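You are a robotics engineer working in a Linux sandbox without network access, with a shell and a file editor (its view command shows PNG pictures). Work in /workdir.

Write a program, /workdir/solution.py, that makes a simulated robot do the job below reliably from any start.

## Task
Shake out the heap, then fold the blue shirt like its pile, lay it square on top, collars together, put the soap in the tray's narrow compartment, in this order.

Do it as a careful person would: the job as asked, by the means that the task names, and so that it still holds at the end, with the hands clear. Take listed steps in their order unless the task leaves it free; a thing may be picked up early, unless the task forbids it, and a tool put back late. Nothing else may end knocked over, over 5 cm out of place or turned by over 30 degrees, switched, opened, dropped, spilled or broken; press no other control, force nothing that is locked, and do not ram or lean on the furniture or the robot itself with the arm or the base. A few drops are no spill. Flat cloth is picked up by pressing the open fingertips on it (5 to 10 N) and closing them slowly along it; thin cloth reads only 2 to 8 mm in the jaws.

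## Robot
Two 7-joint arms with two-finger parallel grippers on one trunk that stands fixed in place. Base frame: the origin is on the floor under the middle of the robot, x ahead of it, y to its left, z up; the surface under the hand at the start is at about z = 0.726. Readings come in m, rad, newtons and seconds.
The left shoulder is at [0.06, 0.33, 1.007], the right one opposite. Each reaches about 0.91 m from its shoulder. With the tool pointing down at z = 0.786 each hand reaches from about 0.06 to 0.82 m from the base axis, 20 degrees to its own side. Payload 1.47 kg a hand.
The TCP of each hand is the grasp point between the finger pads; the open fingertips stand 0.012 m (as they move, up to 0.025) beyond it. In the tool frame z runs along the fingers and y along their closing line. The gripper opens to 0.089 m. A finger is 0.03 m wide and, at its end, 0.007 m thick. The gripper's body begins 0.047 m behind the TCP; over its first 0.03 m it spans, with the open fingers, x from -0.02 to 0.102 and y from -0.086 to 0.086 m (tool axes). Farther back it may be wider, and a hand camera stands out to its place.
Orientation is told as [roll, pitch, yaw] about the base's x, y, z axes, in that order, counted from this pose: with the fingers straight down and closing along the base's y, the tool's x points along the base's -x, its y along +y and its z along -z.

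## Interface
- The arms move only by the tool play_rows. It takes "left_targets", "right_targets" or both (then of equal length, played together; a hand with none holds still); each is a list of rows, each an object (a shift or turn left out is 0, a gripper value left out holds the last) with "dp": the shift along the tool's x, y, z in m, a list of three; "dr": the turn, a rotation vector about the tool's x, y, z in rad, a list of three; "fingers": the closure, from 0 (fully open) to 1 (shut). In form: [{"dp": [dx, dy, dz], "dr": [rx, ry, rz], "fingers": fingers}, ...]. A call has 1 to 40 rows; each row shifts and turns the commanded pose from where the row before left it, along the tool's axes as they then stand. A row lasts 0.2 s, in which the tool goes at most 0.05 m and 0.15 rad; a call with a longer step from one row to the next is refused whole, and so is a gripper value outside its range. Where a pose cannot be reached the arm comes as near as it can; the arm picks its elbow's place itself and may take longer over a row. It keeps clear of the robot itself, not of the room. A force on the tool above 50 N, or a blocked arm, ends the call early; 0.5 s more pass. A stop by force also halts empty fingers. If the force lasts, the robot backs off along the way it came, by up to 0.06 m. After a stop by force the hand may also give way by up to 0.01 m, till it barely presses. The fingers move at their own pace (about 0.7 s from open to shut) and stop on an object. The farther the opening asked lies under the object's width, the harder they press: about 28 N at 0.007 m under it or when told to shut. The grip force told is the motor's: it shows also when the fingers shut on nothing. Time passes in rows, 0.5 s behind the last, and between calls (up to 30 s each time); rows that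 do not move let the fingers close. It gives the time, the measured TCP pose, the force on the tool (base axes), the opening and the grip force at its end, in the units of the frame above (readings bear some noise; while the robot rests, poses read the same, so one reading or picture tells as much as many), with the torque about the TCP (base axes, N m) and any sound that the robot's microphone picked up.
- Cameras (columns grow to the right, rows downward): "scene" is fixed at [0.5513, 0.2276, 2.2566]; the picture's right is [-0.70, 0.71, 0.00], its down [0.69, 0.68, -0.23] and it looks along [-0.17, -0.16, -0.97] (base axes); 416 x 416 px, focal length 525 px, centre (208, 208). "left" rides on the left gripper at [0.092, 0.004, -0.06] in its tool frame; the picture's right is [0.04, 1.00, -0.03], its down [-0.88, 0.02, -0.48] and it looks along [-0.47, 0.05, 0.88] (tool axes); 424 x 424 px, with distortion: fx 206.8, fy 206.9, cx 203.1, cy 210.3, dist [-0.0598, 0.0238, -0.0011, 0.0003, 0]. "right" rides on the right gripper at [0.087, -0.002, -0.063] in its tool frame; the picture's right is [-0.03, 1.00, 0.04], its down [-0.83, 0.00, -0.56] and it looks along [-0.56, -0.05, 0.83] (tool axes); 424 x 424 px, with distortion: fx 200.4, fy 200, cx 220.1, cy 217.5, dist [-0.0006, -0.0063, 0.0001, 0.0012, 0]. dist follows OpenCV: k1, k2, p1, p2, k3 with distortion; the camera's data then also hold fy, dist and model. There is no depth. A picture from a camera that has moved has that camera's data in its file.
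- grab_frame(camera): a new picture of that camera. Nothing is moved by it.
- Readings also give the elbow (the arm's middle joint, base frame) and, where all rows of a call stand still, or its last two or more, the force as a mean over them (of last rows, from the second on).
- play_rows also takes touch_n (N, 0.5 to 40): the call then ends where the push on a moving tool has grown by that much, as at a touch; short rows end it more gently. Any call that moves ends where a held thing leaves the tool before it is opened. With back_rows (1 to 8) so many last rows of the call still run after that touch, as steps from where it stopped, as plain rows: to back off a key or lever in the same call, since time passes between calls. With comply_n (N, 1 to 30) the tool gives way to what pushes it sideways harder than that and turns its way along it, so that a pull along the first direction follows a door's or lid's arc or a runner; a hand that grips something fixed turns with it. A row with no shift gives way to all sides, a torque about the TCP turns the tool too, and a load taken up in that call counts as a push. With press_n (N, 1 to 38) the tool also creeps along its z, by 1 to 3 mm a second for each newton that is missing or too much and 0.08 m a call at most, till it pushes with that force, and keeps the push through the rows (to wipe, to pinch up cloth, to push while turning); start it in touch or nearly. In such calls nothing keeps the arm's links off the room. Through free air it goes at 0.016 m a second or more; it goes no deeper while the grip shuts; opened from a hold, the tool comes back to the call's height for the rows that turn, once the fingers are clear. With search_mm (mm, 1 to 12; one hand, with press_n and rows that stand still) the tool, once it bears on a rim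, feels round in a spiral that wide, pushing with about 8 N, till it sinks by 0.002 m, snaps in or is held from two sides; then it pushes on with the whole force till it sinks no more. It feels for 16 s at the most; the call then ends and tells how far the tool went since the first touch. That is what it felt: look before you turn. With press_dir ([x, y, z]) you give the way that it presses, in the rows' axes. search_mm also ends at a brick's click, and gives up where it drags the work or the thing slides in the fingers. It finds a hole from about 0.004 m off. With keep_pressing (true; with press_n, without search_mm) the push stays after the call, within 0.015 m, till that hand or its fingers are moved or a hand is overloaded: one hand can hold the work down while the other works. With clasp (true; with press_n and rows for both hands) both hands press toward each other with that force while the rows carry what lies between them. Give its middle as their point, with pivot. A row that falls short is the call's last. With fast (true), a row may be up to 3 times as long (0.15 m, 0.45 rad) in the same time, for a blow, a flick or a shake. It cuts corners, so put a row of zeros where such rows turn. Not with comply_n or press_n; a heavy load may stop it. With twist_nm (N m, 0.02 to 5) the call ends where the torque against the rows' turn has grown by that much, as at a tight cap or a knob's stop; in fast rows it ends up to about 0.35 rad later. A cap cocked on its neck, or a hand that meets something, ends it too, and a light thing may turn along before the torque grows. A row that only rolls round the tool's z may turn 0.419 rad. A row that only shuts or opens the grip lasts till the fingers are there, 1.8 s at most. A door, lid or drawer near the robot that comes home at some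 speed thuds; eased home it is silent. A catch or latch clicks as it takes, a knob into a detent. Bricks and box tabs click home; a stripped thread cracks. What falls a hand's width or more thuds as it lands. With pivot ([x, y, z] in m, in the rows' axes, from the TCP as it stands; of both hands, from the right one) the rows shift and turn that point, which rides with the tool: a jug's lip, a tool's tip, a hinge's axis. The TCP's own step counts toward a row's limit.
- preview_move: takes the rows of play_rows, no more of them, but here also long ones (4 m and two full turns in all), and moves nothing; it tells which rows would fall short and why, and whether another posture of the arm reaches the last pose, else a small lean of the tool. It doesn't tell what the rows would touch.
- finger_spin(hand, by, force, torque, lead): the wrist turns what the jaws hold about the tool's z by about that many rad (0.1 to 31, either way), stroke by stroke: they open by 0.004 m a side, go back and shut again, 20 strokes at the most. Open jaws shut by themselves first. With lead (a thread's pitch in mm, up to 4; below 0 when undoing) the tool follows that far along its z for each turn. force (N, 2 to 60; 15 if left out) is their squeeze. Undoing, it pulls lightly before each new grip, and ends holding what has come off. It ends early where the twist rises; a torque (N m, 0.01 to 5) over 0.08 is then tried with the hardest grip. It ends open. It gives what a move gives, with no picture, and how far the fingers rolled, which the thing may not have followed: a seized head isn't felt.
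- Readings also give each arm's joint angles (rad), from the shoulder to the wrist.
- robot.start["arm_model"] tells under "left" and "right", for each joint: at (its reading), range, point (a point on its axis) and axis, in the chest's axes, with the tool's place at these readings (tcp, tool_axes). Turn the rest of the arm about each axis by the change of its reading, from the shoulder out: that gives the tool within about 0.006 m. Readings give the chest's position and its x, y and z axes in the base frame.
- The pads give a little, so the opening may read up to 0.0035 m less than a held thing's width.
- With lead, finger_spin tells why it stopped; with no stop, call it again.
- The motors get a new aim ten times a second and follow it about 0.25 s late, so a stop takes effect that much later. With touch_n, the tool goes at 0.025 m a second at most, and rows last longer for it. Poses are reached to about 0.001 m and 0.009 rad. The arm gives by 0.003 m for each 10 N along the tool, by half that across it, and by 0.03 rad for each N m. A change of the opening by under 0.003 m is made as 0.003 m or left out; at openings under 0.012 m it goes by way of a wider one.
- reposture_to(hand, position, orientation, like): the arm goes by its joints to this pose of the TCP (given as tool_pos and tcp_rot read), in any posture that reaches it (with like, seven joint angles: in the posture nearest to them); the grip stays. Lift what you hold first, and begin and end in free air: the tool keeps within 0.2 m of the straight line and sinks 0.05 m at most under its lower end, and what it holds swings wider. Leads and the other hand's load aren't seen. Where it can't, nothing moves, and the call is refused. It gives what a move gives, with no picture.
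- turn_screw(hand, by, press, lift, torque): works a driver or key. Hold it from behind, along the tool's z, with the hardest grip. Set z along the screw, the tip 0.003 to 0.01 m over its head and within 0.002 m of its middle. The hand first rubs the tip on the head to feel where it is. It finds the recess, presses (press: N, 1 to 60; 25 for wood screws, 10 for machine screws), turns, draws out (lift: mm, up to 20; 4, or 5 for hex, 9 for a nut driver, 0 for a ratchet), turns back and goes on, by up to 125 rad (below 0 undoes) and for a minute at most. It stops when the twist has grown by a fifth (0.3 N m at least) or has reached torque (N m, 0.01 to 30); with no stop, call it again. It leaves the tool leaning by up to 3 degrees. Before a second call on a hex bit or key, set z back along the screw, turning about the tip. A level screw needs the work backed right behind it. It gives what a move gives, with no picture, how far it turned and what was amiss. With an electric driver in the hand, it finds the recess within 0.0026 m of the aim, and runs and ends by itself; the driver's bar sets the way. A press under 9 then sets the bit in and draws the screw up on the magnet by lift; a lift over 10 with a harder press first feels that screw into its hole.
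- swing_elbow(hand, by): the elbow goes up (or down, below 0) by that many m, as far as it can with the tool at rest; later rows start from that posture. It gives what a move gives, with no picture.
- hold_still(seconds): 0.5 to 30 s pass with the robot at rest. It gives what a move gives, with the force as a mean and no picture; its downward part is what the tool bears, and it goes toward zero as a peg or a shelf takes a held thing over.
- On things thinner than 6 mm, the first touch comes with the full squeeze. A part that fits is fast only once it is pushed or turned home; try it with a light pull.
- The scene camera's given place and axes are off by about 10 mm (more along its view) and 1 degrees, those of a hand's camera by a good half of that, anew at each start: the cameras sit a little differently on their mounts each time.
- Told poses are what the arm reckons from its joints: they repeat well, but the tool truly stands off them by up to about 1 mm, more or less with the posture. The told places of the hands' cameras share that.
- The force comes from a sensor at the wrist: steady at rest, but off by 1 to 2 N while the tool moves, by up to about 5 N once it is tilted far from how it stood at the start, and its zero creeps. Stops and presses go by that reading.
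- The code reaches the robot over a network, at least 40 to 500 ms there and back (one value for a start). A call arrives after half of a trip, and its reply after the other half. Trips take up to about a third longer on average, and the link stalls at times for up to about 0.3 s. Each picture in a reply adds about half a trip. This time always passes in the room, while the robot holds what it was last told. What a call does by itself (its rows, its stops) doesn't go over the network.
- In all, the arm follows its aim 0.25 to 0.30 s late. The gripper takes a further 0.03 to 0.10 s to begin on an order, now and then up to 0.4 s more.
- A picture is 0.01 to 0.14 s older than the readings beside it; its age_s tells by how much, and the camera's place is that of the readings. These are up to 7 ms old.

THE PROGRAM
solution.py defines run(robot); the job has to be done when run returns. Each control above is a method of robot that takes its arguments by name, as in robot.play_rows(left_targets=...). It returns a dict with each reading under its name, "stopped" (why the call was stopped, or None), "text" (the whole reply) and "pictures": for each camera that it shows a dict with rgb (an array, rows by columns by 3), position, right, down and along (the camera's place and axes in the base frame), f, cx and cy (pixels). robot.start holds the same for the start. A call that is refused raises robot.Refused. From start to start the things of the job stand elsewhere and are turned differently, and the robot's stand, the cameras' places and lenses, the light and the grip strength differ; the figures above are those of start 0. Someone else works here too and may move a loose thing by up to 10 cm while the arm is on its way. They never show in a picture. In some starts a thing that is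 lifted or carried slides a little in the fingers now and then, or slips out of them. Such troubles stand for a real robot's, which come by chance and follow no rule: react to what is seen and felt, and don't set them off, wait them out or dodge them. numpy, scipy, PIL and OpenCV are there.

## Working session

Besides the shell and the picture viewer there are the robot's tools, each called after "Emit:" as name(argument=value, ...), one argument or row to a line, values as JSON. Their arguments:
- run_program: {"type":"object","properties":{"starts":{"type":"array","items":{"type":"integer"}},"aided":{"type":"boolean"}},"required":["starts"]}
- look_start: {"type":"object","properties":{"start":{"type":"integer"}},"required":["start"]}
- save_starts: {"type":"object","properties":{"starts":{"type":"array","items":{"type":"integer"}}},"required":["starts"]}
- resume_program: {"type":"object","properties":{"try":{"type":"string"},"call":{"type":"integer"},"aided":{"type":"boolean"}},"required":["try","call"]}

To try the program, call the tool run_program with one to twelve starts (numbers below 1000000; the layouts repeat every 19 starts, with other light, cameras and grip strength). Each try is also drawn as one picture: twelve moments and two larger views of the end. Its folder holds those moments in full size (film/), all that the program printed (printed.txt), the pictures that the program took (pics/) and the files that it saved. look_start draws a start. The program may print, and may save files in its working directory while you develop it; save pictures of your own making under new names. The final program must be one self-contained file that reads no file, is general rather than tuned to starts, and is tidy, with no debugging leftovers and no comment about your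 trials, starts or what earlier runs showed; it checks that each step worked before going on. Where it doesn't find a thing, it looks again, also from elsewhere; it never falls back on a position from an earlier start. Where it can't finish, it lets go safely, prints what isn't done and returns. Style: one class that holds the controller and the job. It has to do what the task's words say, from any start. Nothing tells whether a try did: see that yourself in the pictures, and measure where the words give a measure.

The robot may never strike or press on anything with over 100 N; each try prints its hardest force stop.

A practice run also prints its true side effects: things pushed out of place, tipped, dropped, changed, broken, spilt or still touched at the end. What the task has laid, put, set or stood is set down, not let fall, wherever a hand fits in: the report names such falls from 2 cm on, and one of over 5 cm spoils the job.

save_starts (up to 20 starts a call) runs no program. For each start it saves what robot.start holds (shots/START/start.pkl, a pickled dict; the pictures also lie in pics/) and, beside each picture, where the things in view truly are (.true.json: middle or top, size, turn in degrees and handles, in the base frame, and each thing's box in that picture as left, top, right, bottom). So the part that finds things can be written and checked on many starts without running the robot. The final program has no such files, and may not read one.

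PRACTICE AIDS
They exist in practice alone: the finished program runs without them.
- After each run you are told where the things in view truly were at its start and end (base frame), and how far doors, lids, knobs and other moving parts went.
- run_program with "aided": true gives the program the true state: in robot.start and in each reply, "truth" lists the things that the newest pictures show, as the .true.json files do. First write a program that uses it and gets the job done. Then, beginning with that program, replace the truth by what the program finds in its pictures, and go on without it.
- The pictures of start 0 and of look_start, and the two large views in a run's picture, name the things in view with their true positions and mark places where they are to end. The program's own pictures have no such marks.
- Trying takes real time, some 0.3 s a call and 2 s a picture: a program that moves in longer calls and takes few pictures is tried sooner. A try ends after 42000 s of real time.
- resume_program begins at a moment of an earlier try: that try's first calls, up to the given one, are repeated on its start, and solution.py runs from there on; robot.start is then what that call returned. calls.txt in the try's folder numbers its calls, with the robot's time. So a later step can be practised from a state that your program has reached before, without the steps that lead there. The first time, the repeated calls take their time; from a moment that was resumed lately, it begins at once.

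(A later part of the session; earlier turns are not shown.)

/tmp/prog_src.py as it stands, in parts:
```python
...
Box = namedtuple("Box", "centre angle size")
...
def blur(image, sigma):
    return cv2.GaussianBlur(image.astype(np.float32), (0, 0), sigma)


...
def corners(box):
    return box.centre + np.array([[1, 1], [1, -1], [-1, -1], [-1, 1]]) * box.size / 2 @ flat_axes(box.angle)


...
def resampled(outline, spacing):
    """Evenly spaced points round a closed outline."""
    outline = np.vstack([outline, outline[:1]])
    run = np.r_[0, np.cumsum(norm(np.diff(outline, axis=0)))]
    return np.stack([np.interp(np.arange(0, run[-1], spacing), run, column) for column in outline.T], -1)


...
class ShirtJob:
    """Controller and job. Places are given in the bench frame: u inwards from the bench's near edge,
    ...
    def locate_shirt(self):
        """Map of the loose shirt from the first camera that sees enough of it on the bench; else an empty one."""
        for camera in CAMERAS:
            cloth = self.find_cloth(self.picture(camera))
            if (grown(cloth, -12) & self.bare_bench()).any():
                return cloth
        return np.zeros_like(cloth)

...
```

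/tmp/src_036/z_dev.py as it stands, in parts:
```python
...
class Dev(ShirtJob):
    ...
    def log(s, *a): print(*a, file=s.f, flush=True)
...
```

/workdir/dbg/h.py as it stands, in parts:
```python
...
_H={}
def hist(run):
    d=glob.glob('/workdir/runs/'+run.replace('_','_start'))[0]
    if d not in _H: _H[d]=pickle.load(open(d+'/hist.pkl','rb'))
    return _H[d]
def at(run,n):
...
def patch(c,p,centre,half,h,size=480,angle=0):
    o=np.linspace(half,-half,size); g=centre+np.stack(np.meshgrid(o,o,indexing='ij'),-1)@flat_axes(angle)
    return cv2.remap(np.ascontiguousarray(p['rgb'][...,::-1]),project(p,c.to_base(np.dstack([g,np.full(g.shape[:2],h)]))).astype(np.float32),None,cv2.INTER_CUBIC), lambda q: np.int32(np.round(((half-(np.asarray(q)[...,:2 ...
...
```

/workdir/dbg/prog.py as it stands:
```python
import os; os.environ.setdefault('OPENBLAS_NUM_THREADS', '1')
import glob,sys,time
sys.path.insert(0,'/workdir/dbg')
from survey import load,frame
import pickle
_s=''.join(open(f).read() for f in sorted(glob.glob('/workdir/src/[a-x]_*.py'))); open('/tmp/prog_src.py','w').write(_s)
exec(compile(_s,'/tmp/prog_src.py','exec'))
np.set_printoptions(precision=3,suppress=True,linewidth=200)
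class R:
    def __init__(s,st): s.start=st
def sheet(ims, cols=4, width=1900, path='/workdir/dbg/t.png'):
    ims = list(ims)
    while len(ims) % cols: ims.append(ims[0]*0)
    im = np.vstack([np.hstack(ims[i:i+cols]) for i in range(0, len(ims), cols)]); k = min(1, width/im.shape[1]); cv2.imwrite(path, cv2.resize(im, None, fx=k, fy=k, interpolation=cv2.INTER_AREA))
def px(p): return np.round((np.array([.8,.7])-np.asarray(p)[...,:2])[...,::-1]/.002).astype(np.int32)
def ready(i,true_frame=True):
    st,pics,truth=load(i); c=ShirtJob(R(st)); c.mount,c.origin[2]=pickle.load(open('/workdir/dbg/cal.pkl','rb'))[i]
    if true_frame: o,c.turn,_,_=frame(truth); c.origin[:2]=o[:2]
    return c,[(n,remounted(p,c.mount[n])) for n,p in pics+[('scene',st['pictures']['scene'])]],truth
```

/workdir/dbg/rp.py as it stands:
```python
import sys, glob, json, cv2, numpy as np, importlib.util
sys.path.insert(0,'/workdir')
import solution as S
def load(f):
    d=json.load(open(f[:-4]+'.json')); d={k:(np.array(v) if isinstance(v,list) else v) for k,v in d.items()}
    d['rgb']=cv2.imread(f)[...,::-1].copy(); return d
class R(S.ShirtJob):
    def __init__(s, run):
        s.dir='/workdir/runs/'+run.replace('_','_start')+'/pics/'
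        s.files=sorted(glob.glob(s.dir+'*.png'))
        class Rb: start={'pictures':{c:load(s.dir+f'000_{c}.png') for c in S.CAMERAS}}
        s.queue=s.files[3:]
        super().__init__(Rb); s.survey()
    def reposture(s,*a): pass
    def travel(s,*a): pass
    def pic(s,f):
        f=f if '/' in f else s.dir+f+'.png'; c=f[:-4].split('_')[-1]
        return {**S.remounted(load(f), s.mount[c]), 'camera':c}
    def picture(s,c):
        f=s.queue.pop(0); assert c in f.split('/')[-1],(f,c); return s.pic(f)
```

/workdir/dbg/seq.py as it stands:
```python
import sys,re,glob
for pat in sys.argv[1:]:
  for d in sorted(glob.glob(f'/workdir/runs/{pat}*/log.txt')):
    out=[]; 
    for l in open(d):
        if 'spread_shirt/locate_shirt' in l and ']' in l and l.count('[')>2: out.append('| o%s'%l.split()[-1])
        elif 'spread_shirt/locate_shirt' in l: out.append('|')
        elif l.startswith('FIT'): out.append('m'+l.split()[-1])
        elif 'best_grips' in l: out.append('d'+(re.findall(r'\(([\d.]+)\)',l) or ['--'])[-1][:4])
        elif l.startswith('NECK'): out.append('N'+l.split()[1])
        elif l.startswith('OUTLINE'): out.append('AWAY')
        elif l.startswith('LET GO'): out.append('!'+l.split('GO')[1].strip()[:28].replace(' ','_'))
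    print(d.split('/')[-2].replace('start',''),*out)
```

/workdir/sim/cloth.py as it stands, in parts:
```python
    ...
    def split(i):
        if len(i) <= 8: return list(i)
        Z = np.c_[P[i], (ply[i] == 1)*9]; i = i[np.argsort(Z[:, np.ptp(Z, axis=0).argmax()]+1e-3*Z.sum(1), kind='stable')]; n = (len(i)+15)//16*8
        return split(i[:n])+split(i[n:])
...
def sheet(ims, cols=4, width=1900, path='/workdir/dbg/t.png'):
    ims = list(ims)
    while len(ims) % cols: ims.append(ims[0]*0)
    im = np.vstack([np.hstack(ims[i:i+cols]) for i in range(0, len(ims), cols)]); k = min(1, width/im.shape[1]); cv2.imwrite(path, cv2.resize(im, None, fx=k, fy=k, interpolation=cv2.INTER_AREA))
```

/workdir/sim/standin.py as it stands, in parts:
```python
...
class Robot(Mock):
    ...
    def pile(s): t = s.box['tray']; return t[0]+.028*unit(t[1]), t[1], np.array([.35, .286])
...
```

View /workdir/dbg/t.png

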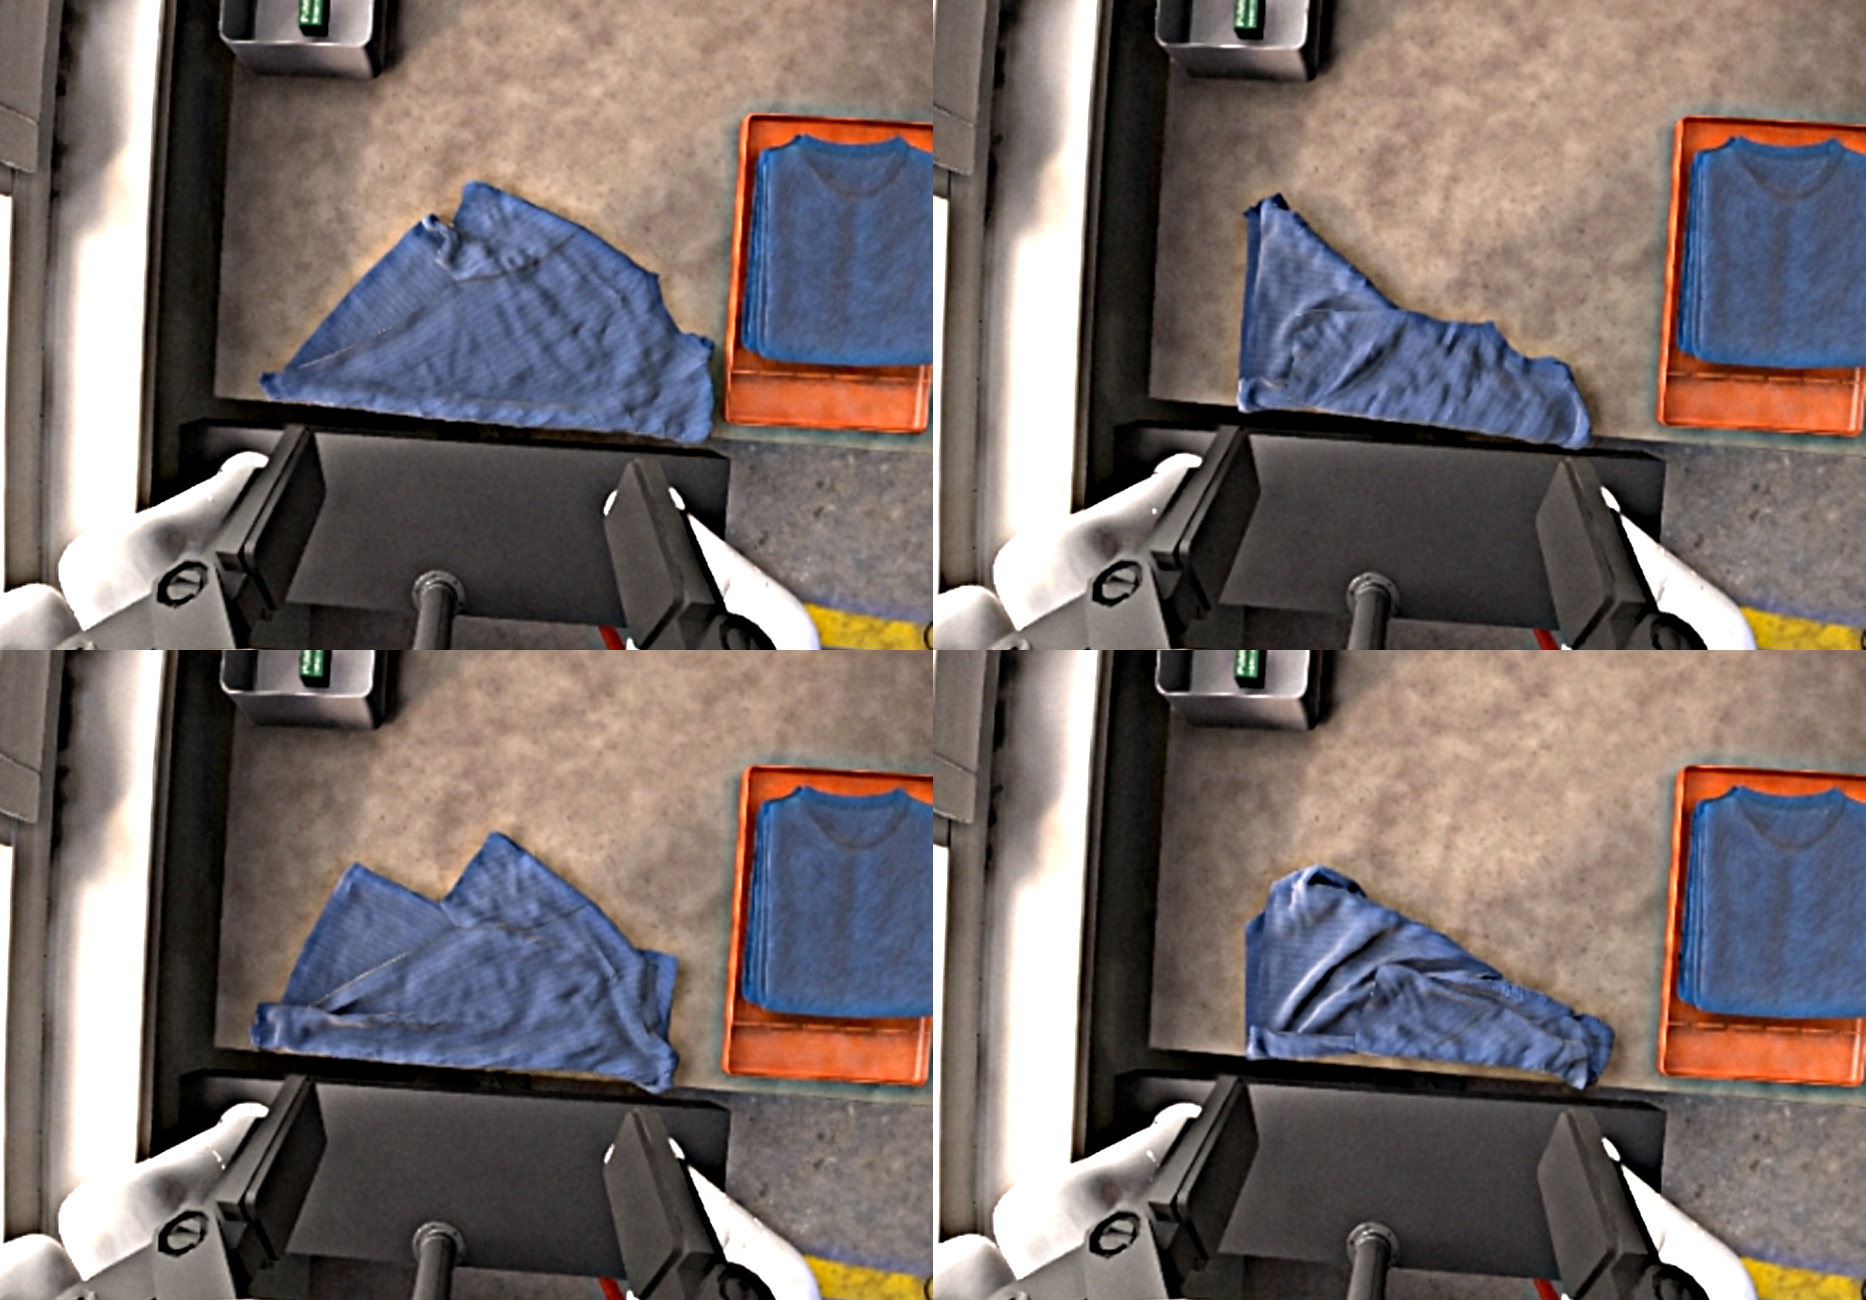

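```bash
cd /workdir; python3 dbg/seq.py 037; cat runs/037_*/printed.txt; grep -l Traceback runs/037_*/log.txt; cd dbg; python3 pk.py 037; cat pk.py
```

```text
037_238 | | | m0.36 d0.02 | | m0.22 d0.0 | m0.29 d0.0 N0.66 | AWAY N0.60
037_240 | | m0.24 d0.06 | m0.27 d0.0 N0.10 | m0.25 d0.0 N0.78 | AWAY N0.79
037_241 | | m0.24 d0.06 | m0.25 d0.0 N0.18 | m0.23 d0.0 N0.67 | AWAY N0.62 !the_soap_is_not_in_the_jaws
037_242 | | m0.30 d0.06 | m0.30 d0.0 N0.14 | m0.28 d0.0 N0.73 | AWAY N0.77
037_243 | | m0.20 d0.06 | m0.27 d0.0 N0.20 | m0.24 d0.0 N0.59 | AWAY N0.68
037_244 | | m0.28 d0.06 | m0.28 d0.0 N0.14 | m0.23 d0.0 N0.60 | AWAY N0.73 !the_soap_is_not_in_the_jaws
037_245 | | m0.26 d0.08 | m0.37 d0.09 N0.66 | AWAY N0.55
037_246 | | m0.23 d0.06 | m0.31 d0.0 N0.16 | m0.23 d0.0 N0.53 | AWAY N0.75
037_248 | | m0.30 d0.06 | m0.74 | m0.36 d0.06 | m0.27 d0.0 N0.19 | m0.25 d0.0 N0.57 | AWAY N0.65
037_252 | | m0.23 d0.06 | m0.26 d0.0 N0.19 | m0.26 d0.0 N0.62 | AWAY N0.74
037_253 | | m0.25 d0.05 | m0.31 d0.01 N0.12 | m0.27 d0.03 N0.14 | m0.34 d0.02 N0.30 | AWAY N0.36 !the_soap_is_not_in_the_jaws
037_265 | | m0.24 d0.06 | m0.28 d0.0 N0.17 | m0.28 d0.0 N0.69 | AWAY N0.69 !the_soap_is_not_in_the_jaws
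from h import *
import h as HH
ims=[]
for d in sorted(glob.glob(f'/workdir/runs/{sys.argv[1]}_*')):
    run=d.split('/')[-1].replace('start','')
    try:
        c,p,tr=at(run,-2); b=c.pile; im,f=patch(c,p,b.centre-.02*unit(b.angle),.27,.058,470,b.angle)
        for q in resampled(corners(b),.02): cv2.circle(im,f(q).tolist(),1,(0,0,255),-1)
        cv2.putText(im,run,(5,20),0,.6,(0,255,255),2); ims.append(im)
    except Exception as e: print(run,e)
    HH._H.clear()
sheet(ims,4)
```

View /workdir/dbg/t.png

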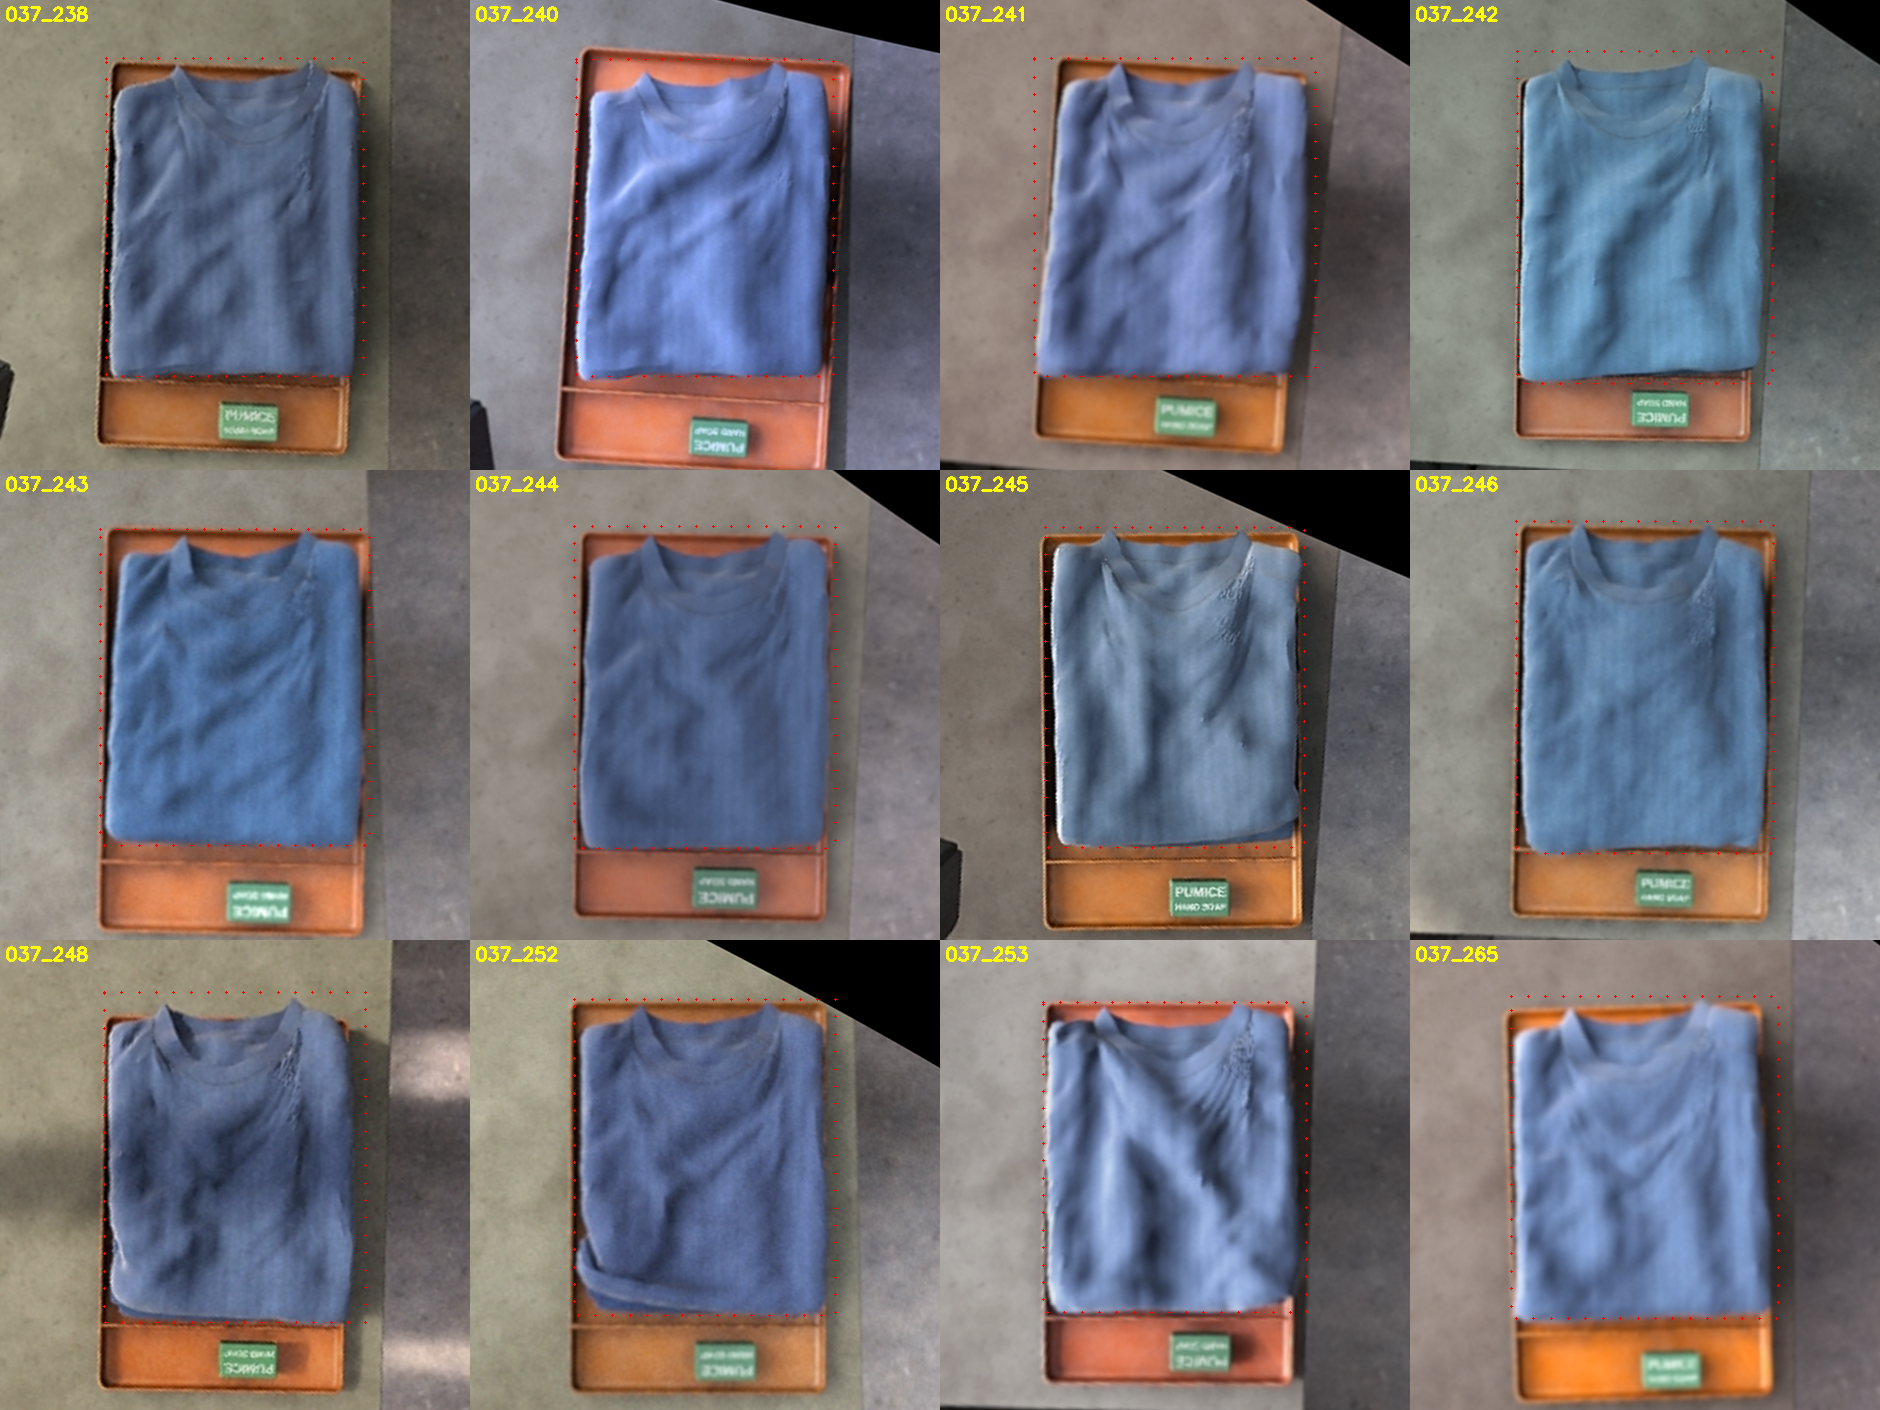

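```bash
cd /workdir; cat dbg/h.py dbg/hp.py; for r in 037_252 037_248 037_253 037_245; do echo $r; ls runs/${r/_/_start}/v*.png | sed 's/.*\///' | tr '\n' ' '; echo; done; ./lg 037_252 144 178 | cut -c1-200;  ./lg 037_252 195 205 | cut -c1-200
```

```text
from prog import *
_H={}
def hist(run):
    d=glob.glob('/workdir/runs/'+run.replace('_','_start'))[0]
    if d not in _H: _H[d]=pickle.load(open(d+'/hist.pkl','rb'))
    return _H[d]
def at(run,n):
    H=hist(run); n=n if n>0 else len(H)+n+1; name,k,r,mem=H[n-1]; c=ShirtJob(R([e[2] for e in H[:n] if 'left_tool_pos' in e[2]][-1]))
    c.__dict__.update({k:Box(*v[1:]) if isinstance(v,tuple) and isinstance(v[0],str) else v for k,v in mem.items()})
    tr={}
    for e in H[:n]:
        for t in e[2].get('truth') or []:
            m=t['name']
            if m!='folded blue shirt' or m not in tr or t['centre'][2]>tr[m]['centre'][2]-.005: tr[m]=t
    return c,({**remounted(r['pictures'][k['camera']],c.mount[k['camera']]),'camera':k['camera']} if name=='grab_frame' else None),tr
def patch(c,p,centre,half,h,size=480,angle=0):
    o=np.linspace(half,-half,size); g=centre+np.stack(np.meshgrid(o,o,indexing='ij'),-1)@flat_axes(angle)
    return cv2.remap(np.ascontiguousarray(p['rgb'][...,::-1]),project(p,c.to_base(np.dstack([g,np.full(g.shape[:2],h)]))).astype(np.float32),None,cv2.INTER_CUBIC), lambda q: np.int32(np.round(((half-(np.asarray(q)[...,:2]-centre)@flat_axes(angle).T)/(2*half)*(size-1))[...,::-1]))
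def packet(run,n,size=620,marks=True):
    c,p,tr=at(run,n); P=tr['folded blue shirt']; a=wrap(np.radians(P['yaw']+90)-c.turn,c.tray.angle,np.pi); b=Box(c.to_bench(P['centre'])[:2],a,np.array([.372,.286]))
    im,f=patch(c,p,b.centre,.25,.058,size,a); S=tr['blue shirt']; loc=lambda q:(c.to_bench(q)[...,:2]-b.centre)@flat_axes(a).T
    if marks:
        for q in resampled(corners(b),.02): cv2.circle(im,f(q).tolist(),1,(0,0,255),-1)
        for q in S['corners']: cv2.circle(im,f(c.to_bench([*q[:2],0])).tolist(),3,(0,255,0),-1)
        for q in S['own_corners']+[S['neck']]: cv2.circle(im,f(c.to_bench(q)).tolist(),2,(0,255,255),-1)
    cv2.putText(im,f'{run}:{n}',(5,20),0,.6,(0,255,255),2); return im
if __name__=='__main__':
    sheet([packet(a.split(':')[0],int(a.split(':')[1])) for a in sys.argv[2:]],int(sys.argv[1]))
from h import *
ims=[]
for a in sys.argv[3:]:
    run,ns=a.split(':')
    for n in map(int,ns.split(',')):
        c,p,tr=at(run,n); im,f=patch(c,p,np.array([.3,.13]),.43,.005,int(sys.argv[2]))
        g=cv2.cvtColor(im,cv2.COLOR_BGR2GRAY).astype(np.float32); g=np.clip(128+(np.log(g+5)-blur(np.log(g+5),25))*400,0,255).astype(np.uint8)
        im=cv2.cvtColor(g,cv2.COLOR_GRAY2BGR)
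        if 'blue shirt' in tr:
            S=tr['blue shirt']
            for q in S['own_corners']+[S['neck']]: cv2.circle(im,f(c.to_bench(q)).tolist(),3,(0,255,255),-1)
        L=open(glob.glob('/workdir/runs/'+run.replace('_','_start'))[0]+'/log.txt').read(); i=L.index(f'[{n}] pic'); seg=L[i:].split('\n')[:4]
        import re
        for l in seg:
            if 'best_grips' in l and 'left' in l:
                for q in re.findall(r'\(\[ ?(-?[\d.]+) *, +(-?[\d.]+) *\]\)',l): cv2.circle(im,f(np.array(q,float)).tolist(),4,(0,0,255),-1)
        im=im[int(.08*len(im)):int(.92*len(im))].copy()
        cv2.putText(im,f'{run}:{n}',(5,20),0,.6,(0,255,255),2); ims.append(im)
sheet(ims,int(sys.argv[1]))
037_252
v072.png v098.png v113.png v130.png v145.png v158.png v159.png v169.png v201.png v274.png v275.png 
037_248
v072.png v096.png v109.png v135.png v148.png v164.png v181.png v193.png v194.png v204.png v236.png v309.png v310.png 
037_253
v072.png v096.png v109.png v125.png v140.png v155.png v167.png v168.png v178.png v211.png v297.png v298.png 
037_245
v073.png v096.png v110.png v126.png v138.png v139.png v149.png v181.png v254.png v255.png 
[145] pic left spread_shirt/locate_shirt
OUTLINE [.276 .471 -1.566] [3 5 4 4 4 4 4 -1 -2 -2 -3 -3 -3 -3 -5 -5 -5 -6 -8 -6 9 10 6 5 3 0 9 14 19 21 -3 -3 -3 -4 -4 -4 -4 -4 -4 -2 -3 -3 2 2 3 1 1 1 3 0]
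[148] fold_across/pinch 14s t=292.6 l:[.496 .153 .006] w=44.8 [-.5 .2 1.9] r:[.059 .151 .001] w=44.8 [-.7 -1.1 4.1]
[149] fold_across/pinch 19s t=293.5 l:[.496 .153 .005] w=44.8 [-.9 .5 4.2] r:[.059 .151 .001] w=45.1 [-1.4 -2. 7.6]
[150] fold_across/pinch 203s t=300.7 l:[.495 .153 .032] w=3.9 [-.2 .1 -.1] r:[.059 .15 .028] w=3.6 [.2 . -.8]
[151] stack_shirt/fold_across 98s t=304.5 l:[.23 .498 .401] w=3.9 [.5 -.7 -.4] r:[.229 .065 .4] w=3.6 [-.4 .6 -.9]
[152] straighten/reposture 42s t=306.7 l:[.23 .498 .4] w=3.9 [.3 -.7 -.3]
[153] straighten/reposture 60s t=309.5 r:[.229 .064 .4] w=3.6 [-.4 .5 -.8]
[154] fold_across/lay 106s t=313.9 l:[.105 .5 .016] w=3.9 [1.4 -.4 1.2] r:[.103 .066 .016] w=3.6 [.3 .6 .3]
[155] lay/release 35s t=316.6 l:[.105 .5 .155] w=88.8 [.2 -.4 .2] r:[.103 .067 .156] w=88.5 [-.5 .1 -.3]
[158] pic left side_fold_line/locate_shirt
LINE [.11 .15] [.362 .144] -.022000000000000686
[159] pic left side_fold_line/locate_shirt
LINE [.11 .15] [.362 .142] -.022000000000000686
[160] pic right locate_tray/look_at
 find_tray Box(centre=([.296, -.385]), angle=(.019805509807657273), size=([.498, .322]))
 find_pile Box(centre=([.326, -.386]), angle=(.026407346410209698), size=([.349, .283]))
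[162] put_tray/turn_tray 1s t=327.8 r:[.049 -.389 .019] w=88.5 [-.2 .1 .]
[163] put_tray/turn_tray 4s t=331.0 row 11 (right hand): TOUCH r:[.05 -.391 -.008] w=89.3 [-1.4 -.1 2.4]
[164] put_tray/turn_tray 13s t=337.1 r:[.176 -.058 -.006] w=89.3 [3.7 -3.7 2.8]
[165] put_tray/turn_tray 2s t=338.1 r:[.174 -.059 -.005] w=88.5 [-. .1 .]
[166] put_tray/turn_tray 1s t=339.2 r:[.174 -.058 .145] w=88.5 [.2 .3 .2]
[168] pic right locate_tray/look_at
 find_tray Box(centre=([.18 , -.305]), angle=(-1.5551944901923442), size=([.498, .322]))
 find_pile Box(centre=([.179, -.333]), angle=(-1.5455926535897917), size=([.354, .277]))
[169] pic left side_fold_line/locate_shirt
LINE [.11 .153] [.362 .145] -.022000000000000686
[172] fold_onto_pile/pinch 29s t=350.3 l:[.109 .153 .003] w=59.9 [.6 -.1 1.1] r:[.362 .145 .003] w=59.6 [-.3 -.5 1.]
[173] fold_onto_pile/pinch 18s t=351.2 l:[.109 .152 .001] w=59.9 [.1 .7 3.9] r:[.362 .145 .001] w=59.9 [-.2 -.7 4.2]
[174] fold_onto_pile/pinch 100s t=354.4 l:[.11 .152 .029] w=8.1 [.2 -.2 .1] r:[.361 .145 .028] w=7.3 [-.5 .1 -.3]
[175] stack_shirt/fold_onto_pile 118s t=359.1 l:[.075 -.185 .574] w=7.6 [-1.8 -1.8 -1.5] r:[.08 -.44 .575] w=7.3 [-.2 2.6 -.8]
[176] stack_shirt/fold_onto_pile 160s t=364.3 l:[.068 -.184 .072] w=7.3 [-.1 -1.1 -.3] r:[.075 -.446 .073] w=6.7 [. 2. -.1]
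[177] fold_onto_pile/release 67s t=366.9 l:[.069 -.183 .212] w=88.5 [-.6 .1 -.1] r:[.075 -.445 .214] w=88.8 [-.3 .4 .2]
[195] stack_shirt/pat_packet 28s t=399.1 r:[.072 -.285 .143] w=40.3 [-.3 .1 -.2]
[196] stack_shirt/pat_packet 1s t=400.4 r:[.07 -.191 .09] w=40.3 [-.7 -.1 .3]
[197] stack_shirt/pat_packet 48s t=402.9 row 1 (right hand): TOUCH r:[.07 -.192 .054] w=40.3 [-.8 .2 3.5]
[198] stack_shirt/pat_packet 29s t=404.2 r:[.069 -.19 .145] w=40.3 [-.6 -.1 -.2]
[199] stack_shirt/pat_packet 2s t=405.4 r:[.069 -.19 .145] w=88.8 [-.4 -.3 -.1]
[201] pic right check_packet/look_at
[202] pic right check_packet/look_at
[204] pic right check_packet/look_at
NECK .74 False
```

```bash
cd /workdir; cat > dbg/pk2.py <<'E'
from h import *
import h as HH, re
def enh(im):
    g=cv2.cvtColor(im,cv2.COLOR_BGR2GRAY).astype(np.float32); g=np.clip(128+(np.log(g+5)-blur(np.log(g+5),25))*350,0,255).astype(np.uint8); return cv2.cvtColor(g,cv2.COLOR_GRAY2BGR)
ims=[]
for run in sys.argv[1:]:
    L=open('/workdir/runs/'+run.replace('_','_start')+'/log.txt').read()
    a=int(re.findall(r'\[(\d+)\] pic left spread_shirt/locate_shirt.*\nOUTLINE',L)[-1]); b=int(re.findall(r'\[(\d+)\] pic left side_fold',L)[-1]); d=int(re.findall(r'\[(\d+)\] pic right check_packet',L)[-2])
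    for n in (a,b):
        c,p,_=at(run,n); im,f=patch(c,p,np.array([.28,.2]),.38,.005,480); ims.append(cv2.putText(enh(im),f'{run}:{n}',(5,20),0,.6,(0,255,255),2))
    for n in (d,d+2):
        c,p,_=at(run,n); im,f=patch(c,p,c.pile.centre,.25,.058,480)
        for q in resampled(corners(c.pile),.02): cv2.circle(im,f(q).tolist(),1,(0,0,255),-1)
        ims.append(im)
    HH._H.clear()
sheet(ims,4)
E
cd dbg; python3 pk2.py 037_252 037_248 037_253 037_245; grep pat_packet ../runs/037_start252/log.txt | grep 'force on' | sed 's/row.*r:/r:/'
```

```text
[182] stack_shirt/pat_packet 80s t=377.0  r:[ 0.28  -0.186  0.057] w=40.3 F=[-1.1 -0.2  3.6]
[185] stack_shirt/pat_packet 74s t=381.9  r:[ 0.283 -0.281  0.055] w=40.3 F=[-1.3  0.4  3.8]
[188] stack_shirt/pat_packet 45s t=387.1  r:[ 0.286 -0.391  0.053] w=40.3 F=[-1.4  0.4  3.6]
[191] stack_shirt/pat_packet 51s t=392.7  r:[ 0.076 -0.397  0.053] w=40.3 F=[-1.2  0.1  3.5]
[194] stack_shirt/pat_packet 41s t=397.9  r:[ 0.074 -0.286  0.053] w=40.3 F=[-1.6  0.9  4.1]
[197] stack_shirt/pat_packet 48s t=402.9  r:[ 0.07  -0.192  0.054] w=40.3 F=[-0.8  0.2  3.5]
```

View /workdir/dbg/t.png

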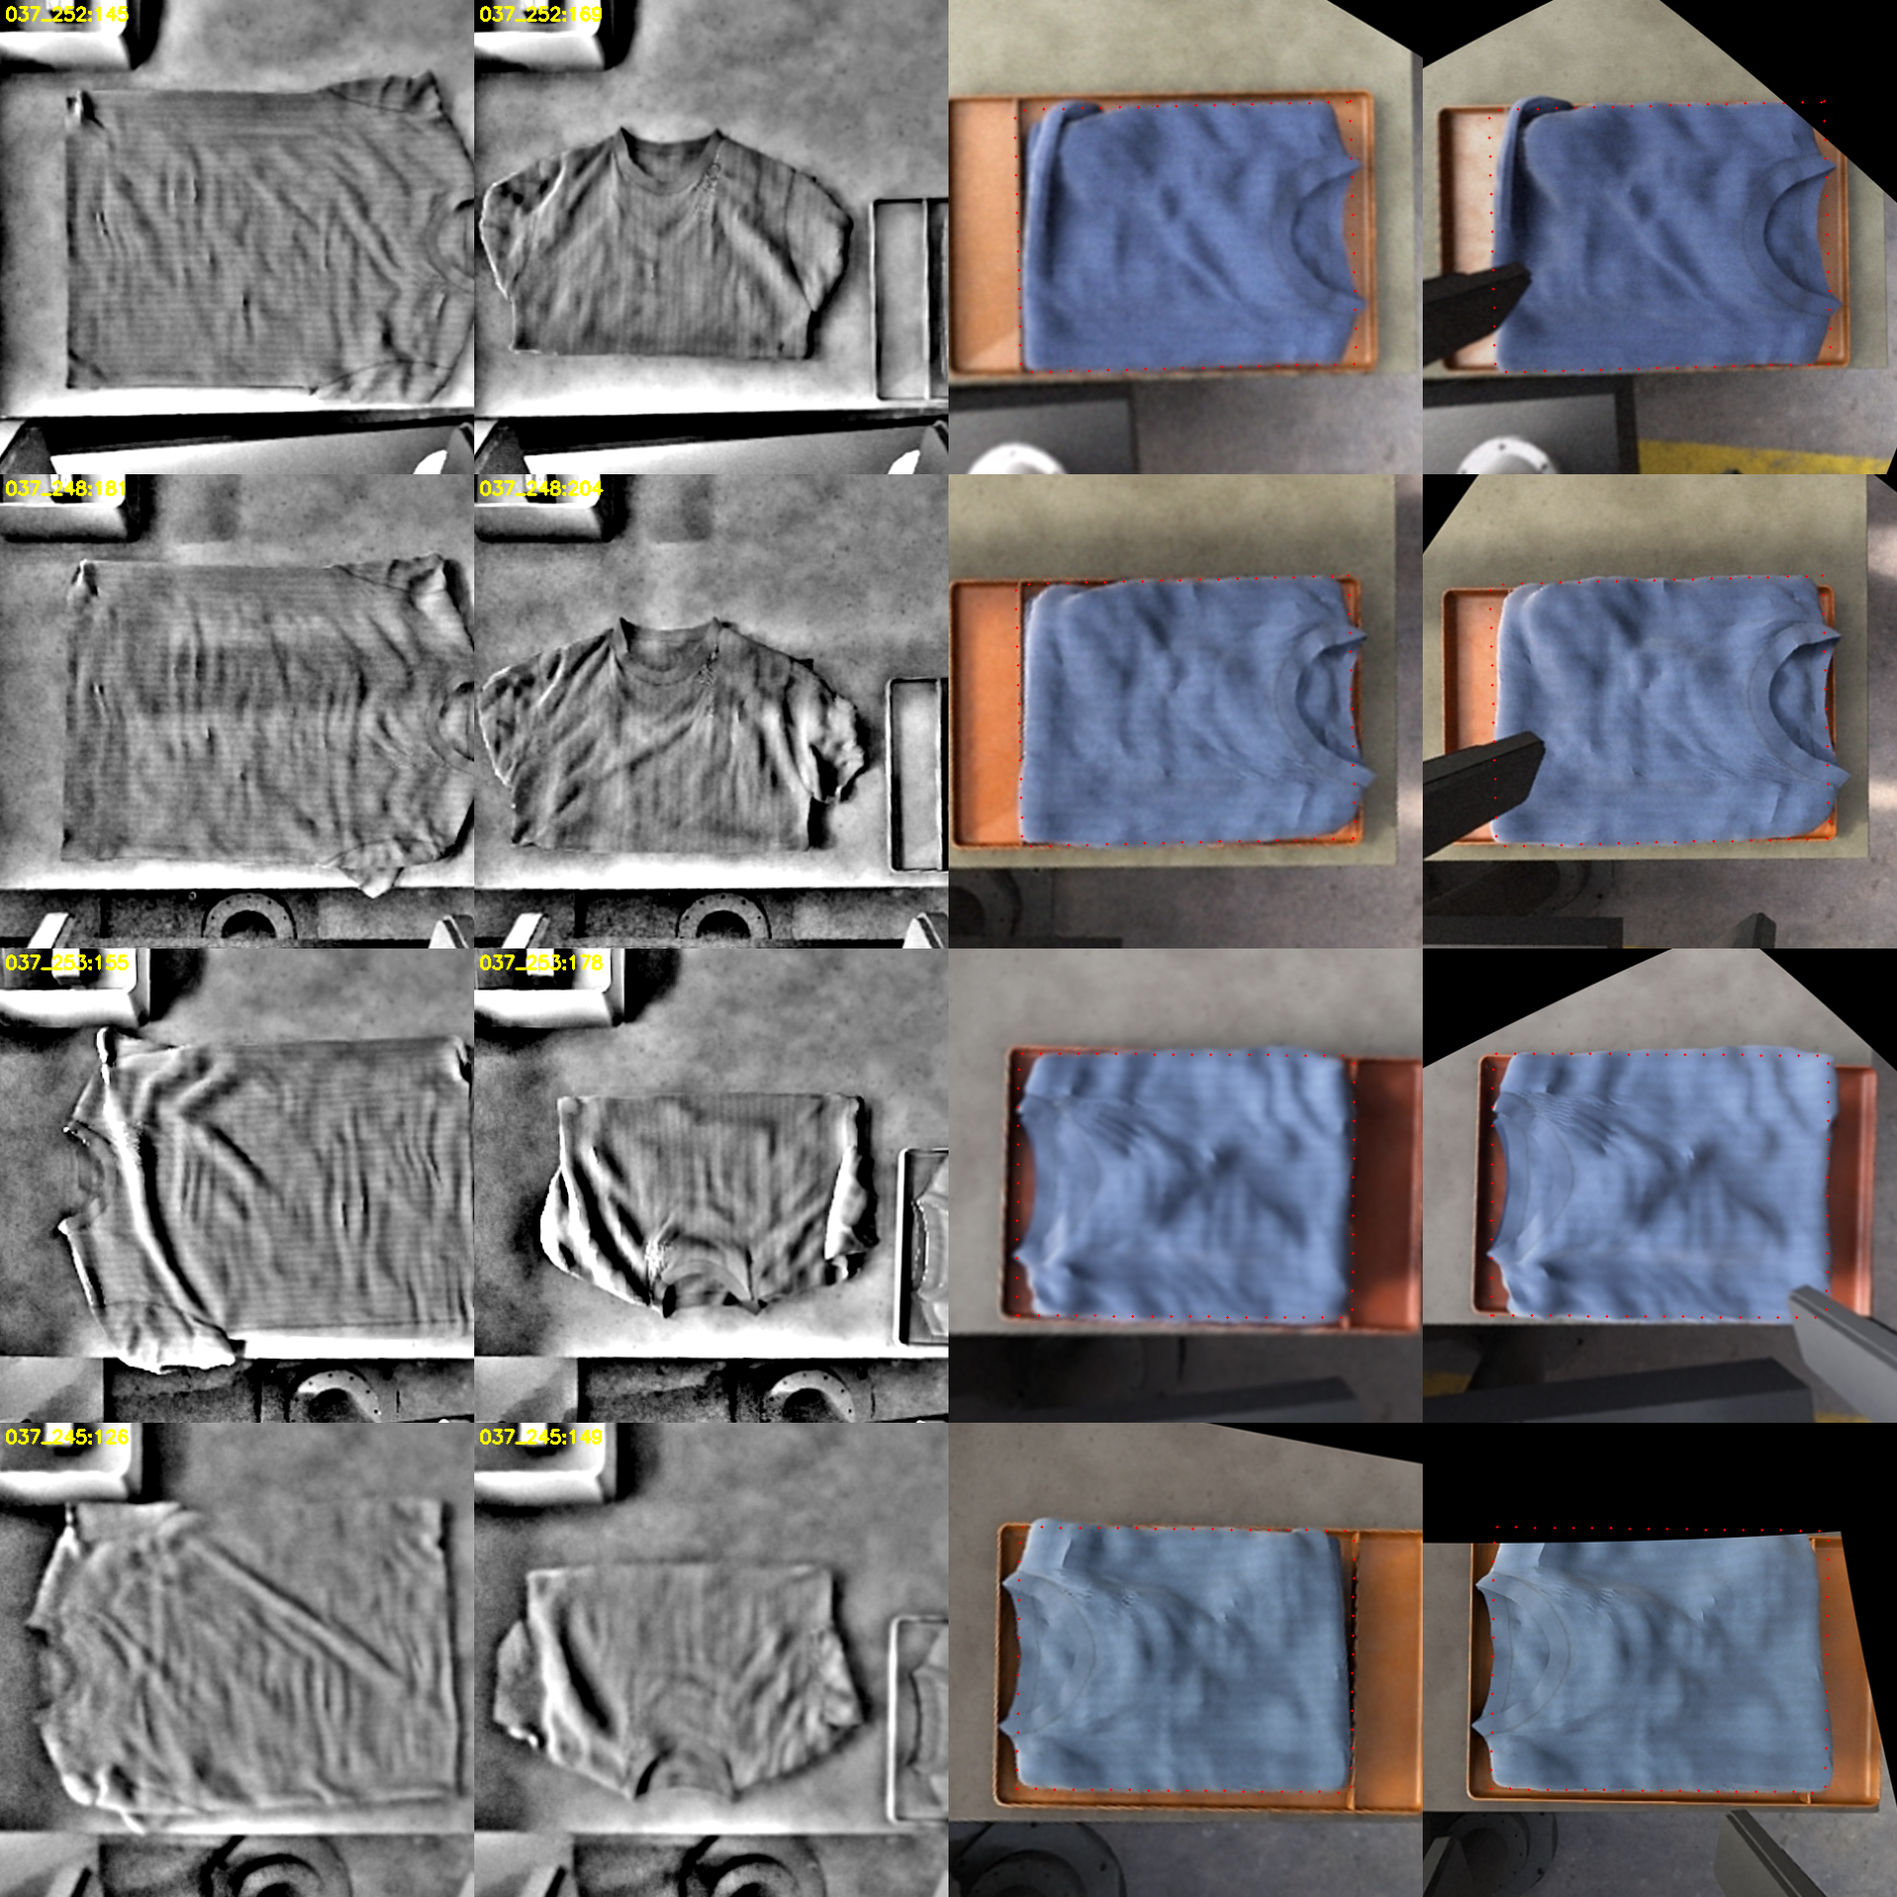

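```bash
cd /workdir; for f in runs/03[2-7]_*/log.txt; do echo $(echo $f | cut -d/ -f2) $(grep pat_packet $f | grep 'force on' | sed 's/.*r:\[//; s/\].*//' | awk '{printf "%d ", $3*1000}'); done | awk 'NF>1'; cd dbg; cat > col.py <<'E'
from h import *
import h as HH, re, os
out=[]
for d in sorted(glob.glob('/workdir/runs/0[23]*/hist.pkl')):
    run=d.split('/')[-2].replace('start','')
    if int(run[:3])<26: continue
    L=open(d.replace('hist.pkl','log.txt')).read()
    ns=[int(x) for x in re.findall(r'\[(\d+)\] pic right check_packet',L)]
    for n in [n for n in ns if n-1 in ns]:
        c,p,_=at(run,n); q=at(run,n+2)[1] if n+2 in ns else None
        out.append(dict(name=f'{run}:{n}',origin=c.origin,turn=c.turn,pile=tuple(c.pile),far=p,near=q))
    HH._H.clear()
import rp
c=rp.R('035_221'); out.append(dict(name='035_221',origin=c.origin,turn=c.turn,pile=(np.array([.181,-.405]),-1.5336,np.array([.35,.275])),far=c.pic('240_right'),near=None))
pickle.dump(out,open('packets.pkl','wb')); print(len(out))
E
python3 col.py
```

```text
032_start170 56 53 52 53 53 54
032_start172 52 53 53 53 53 52
032_start173 52 52 52 53 52 54
032_start174 51 52 52 51 51 51
032_start176 53 52 53 52 52 53
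032_start177 52 53 52 52 52 54
032_start178 52 53 53 53 55 55
032_start179 52 52 52 53 53 53
032_start180 55 53 52 52 52 52
032_start181 50 48 60 62 50 52 53 52 52 53
035_start219 53 53 53 52 51 51
035_start220 51 54 53 52 52 53
035_start221 59 56 54 53 53 52
035_start222 55 52 52
035_start223 58
035_start224 52 53 52 52 52
035_start225 53 52 52 51 52 52
035_start228 52 52 52 53 52 53
035_start230 52 52 52 52 52 52
037_start238 51 53 52 52 53 51
037_start240 54 53 53 52 52 51
037_start241 55 54 53 53 52 51
037_start242 55 52 53 52 52 52
037_start243 53 54 53 52 54 52
037_start244 55 54 53 52 52 53
037_start245 52 52 52 52 52 52
037_start246 55 54 50 49 50 54
037_start248 53 56 53 51 51 51
037_start252 57 55 53 53 53 54
037_start253 50 52 51 52 52 54
037_start265 53 53 52 51 52 53
16
```

```bash
cd /workdir; for r in 032_start170 031_start139 030_start133 027_start120; do grep check_packet runs/$r/log.txt | cut -c1-80; ls runs/$r/hist.pkl; done
```

```text
[256] pic right stack_shirt/check_packet
[258] pic right check_packet/look_at
[260] pic right check_packet/look_at
runs/032_start170/hist.pkl
[161] pic right stack_shirt/check_packet [17, -23, 5] [22, -25, 5] [13, -32, 4] 
[163] pic right check_packet/look_at [17, -23, 5] [22, -25, 5] [13, -32, 4] [24,
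[165] pic right check_packet/look_at [17, -23, 5] [22, -25, 5] [13, -32, 4] [24,
runs/031_start139/hist.pkl
[160] pic right stack_shirt/check_packet [16, -21, 5] [21, -21, 5] [11, -27, 4] 
[162] pic right check_packet/look_at [16, -21, 5] [21, -21, 5] [11, -27, 4] [22,
[164] pic right check_packet/look_at [16, -21, 5] [21, -21, 5] [11, -27, 4] [22,
runs/030_start133/hist.pkl
[156] pic right stack_shirt/check_packet [14, -21, 4] [21, -21, 5] [12, -26, 4] 
[158] pic right check_packet/look_at [14, -21, 4] [21, -21, 5] [12, -26, 4] [22,
[160] pic right check_packet/look_at [14, -21, 4] [21, -21, 5] [12, -26, 4] [22,
runs/027_start120/hist.pkl
```

```bash
cd /workdir/dbg; python3 - <<'E'
s=open('col.py').read()
s=s.replace("for n in [n for n in ns if n-1 in ns]:","for n in [n for n in ns if n-1 in ns or any(f'[{n-k}] pic right stack_shirt/check' in L for k in (1,2)) and n-2 not in ns]:")
open('col.py','w').write(s)
E
python3 col.py; cat > rough.py <<'E'
from h import *
P=pickle.load(open('packets.pkl','rb'))
class Rb: start={}
def view(e,key='far'):
    c=ShirtJob(Rb); c.origin,c.turn,c.pile=e['origin'],e['turn'],Box(*e['pile']); return c
if __name__=='__main__':
  ims=[]
  for e in P:
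    c=view(e); im,f=patch(c,e['far'],c.pile.centre,.21,.058,300,c.pile.angle)
    for q in resampled(corners(c.pile),.03): cv2.circle(im,f(q).tolist(),1,(0,0,255),-1)
    im=im[:,25:-25].copy(); ims.append(cv2.putText(im,e['name'][1:]+(' +' if c.pile.angle<0 else ' -'),(2,14),0,.5,(0,255,255),1))
  sheet(ims,9)
E
python3 rough.py
```

```text
68
```

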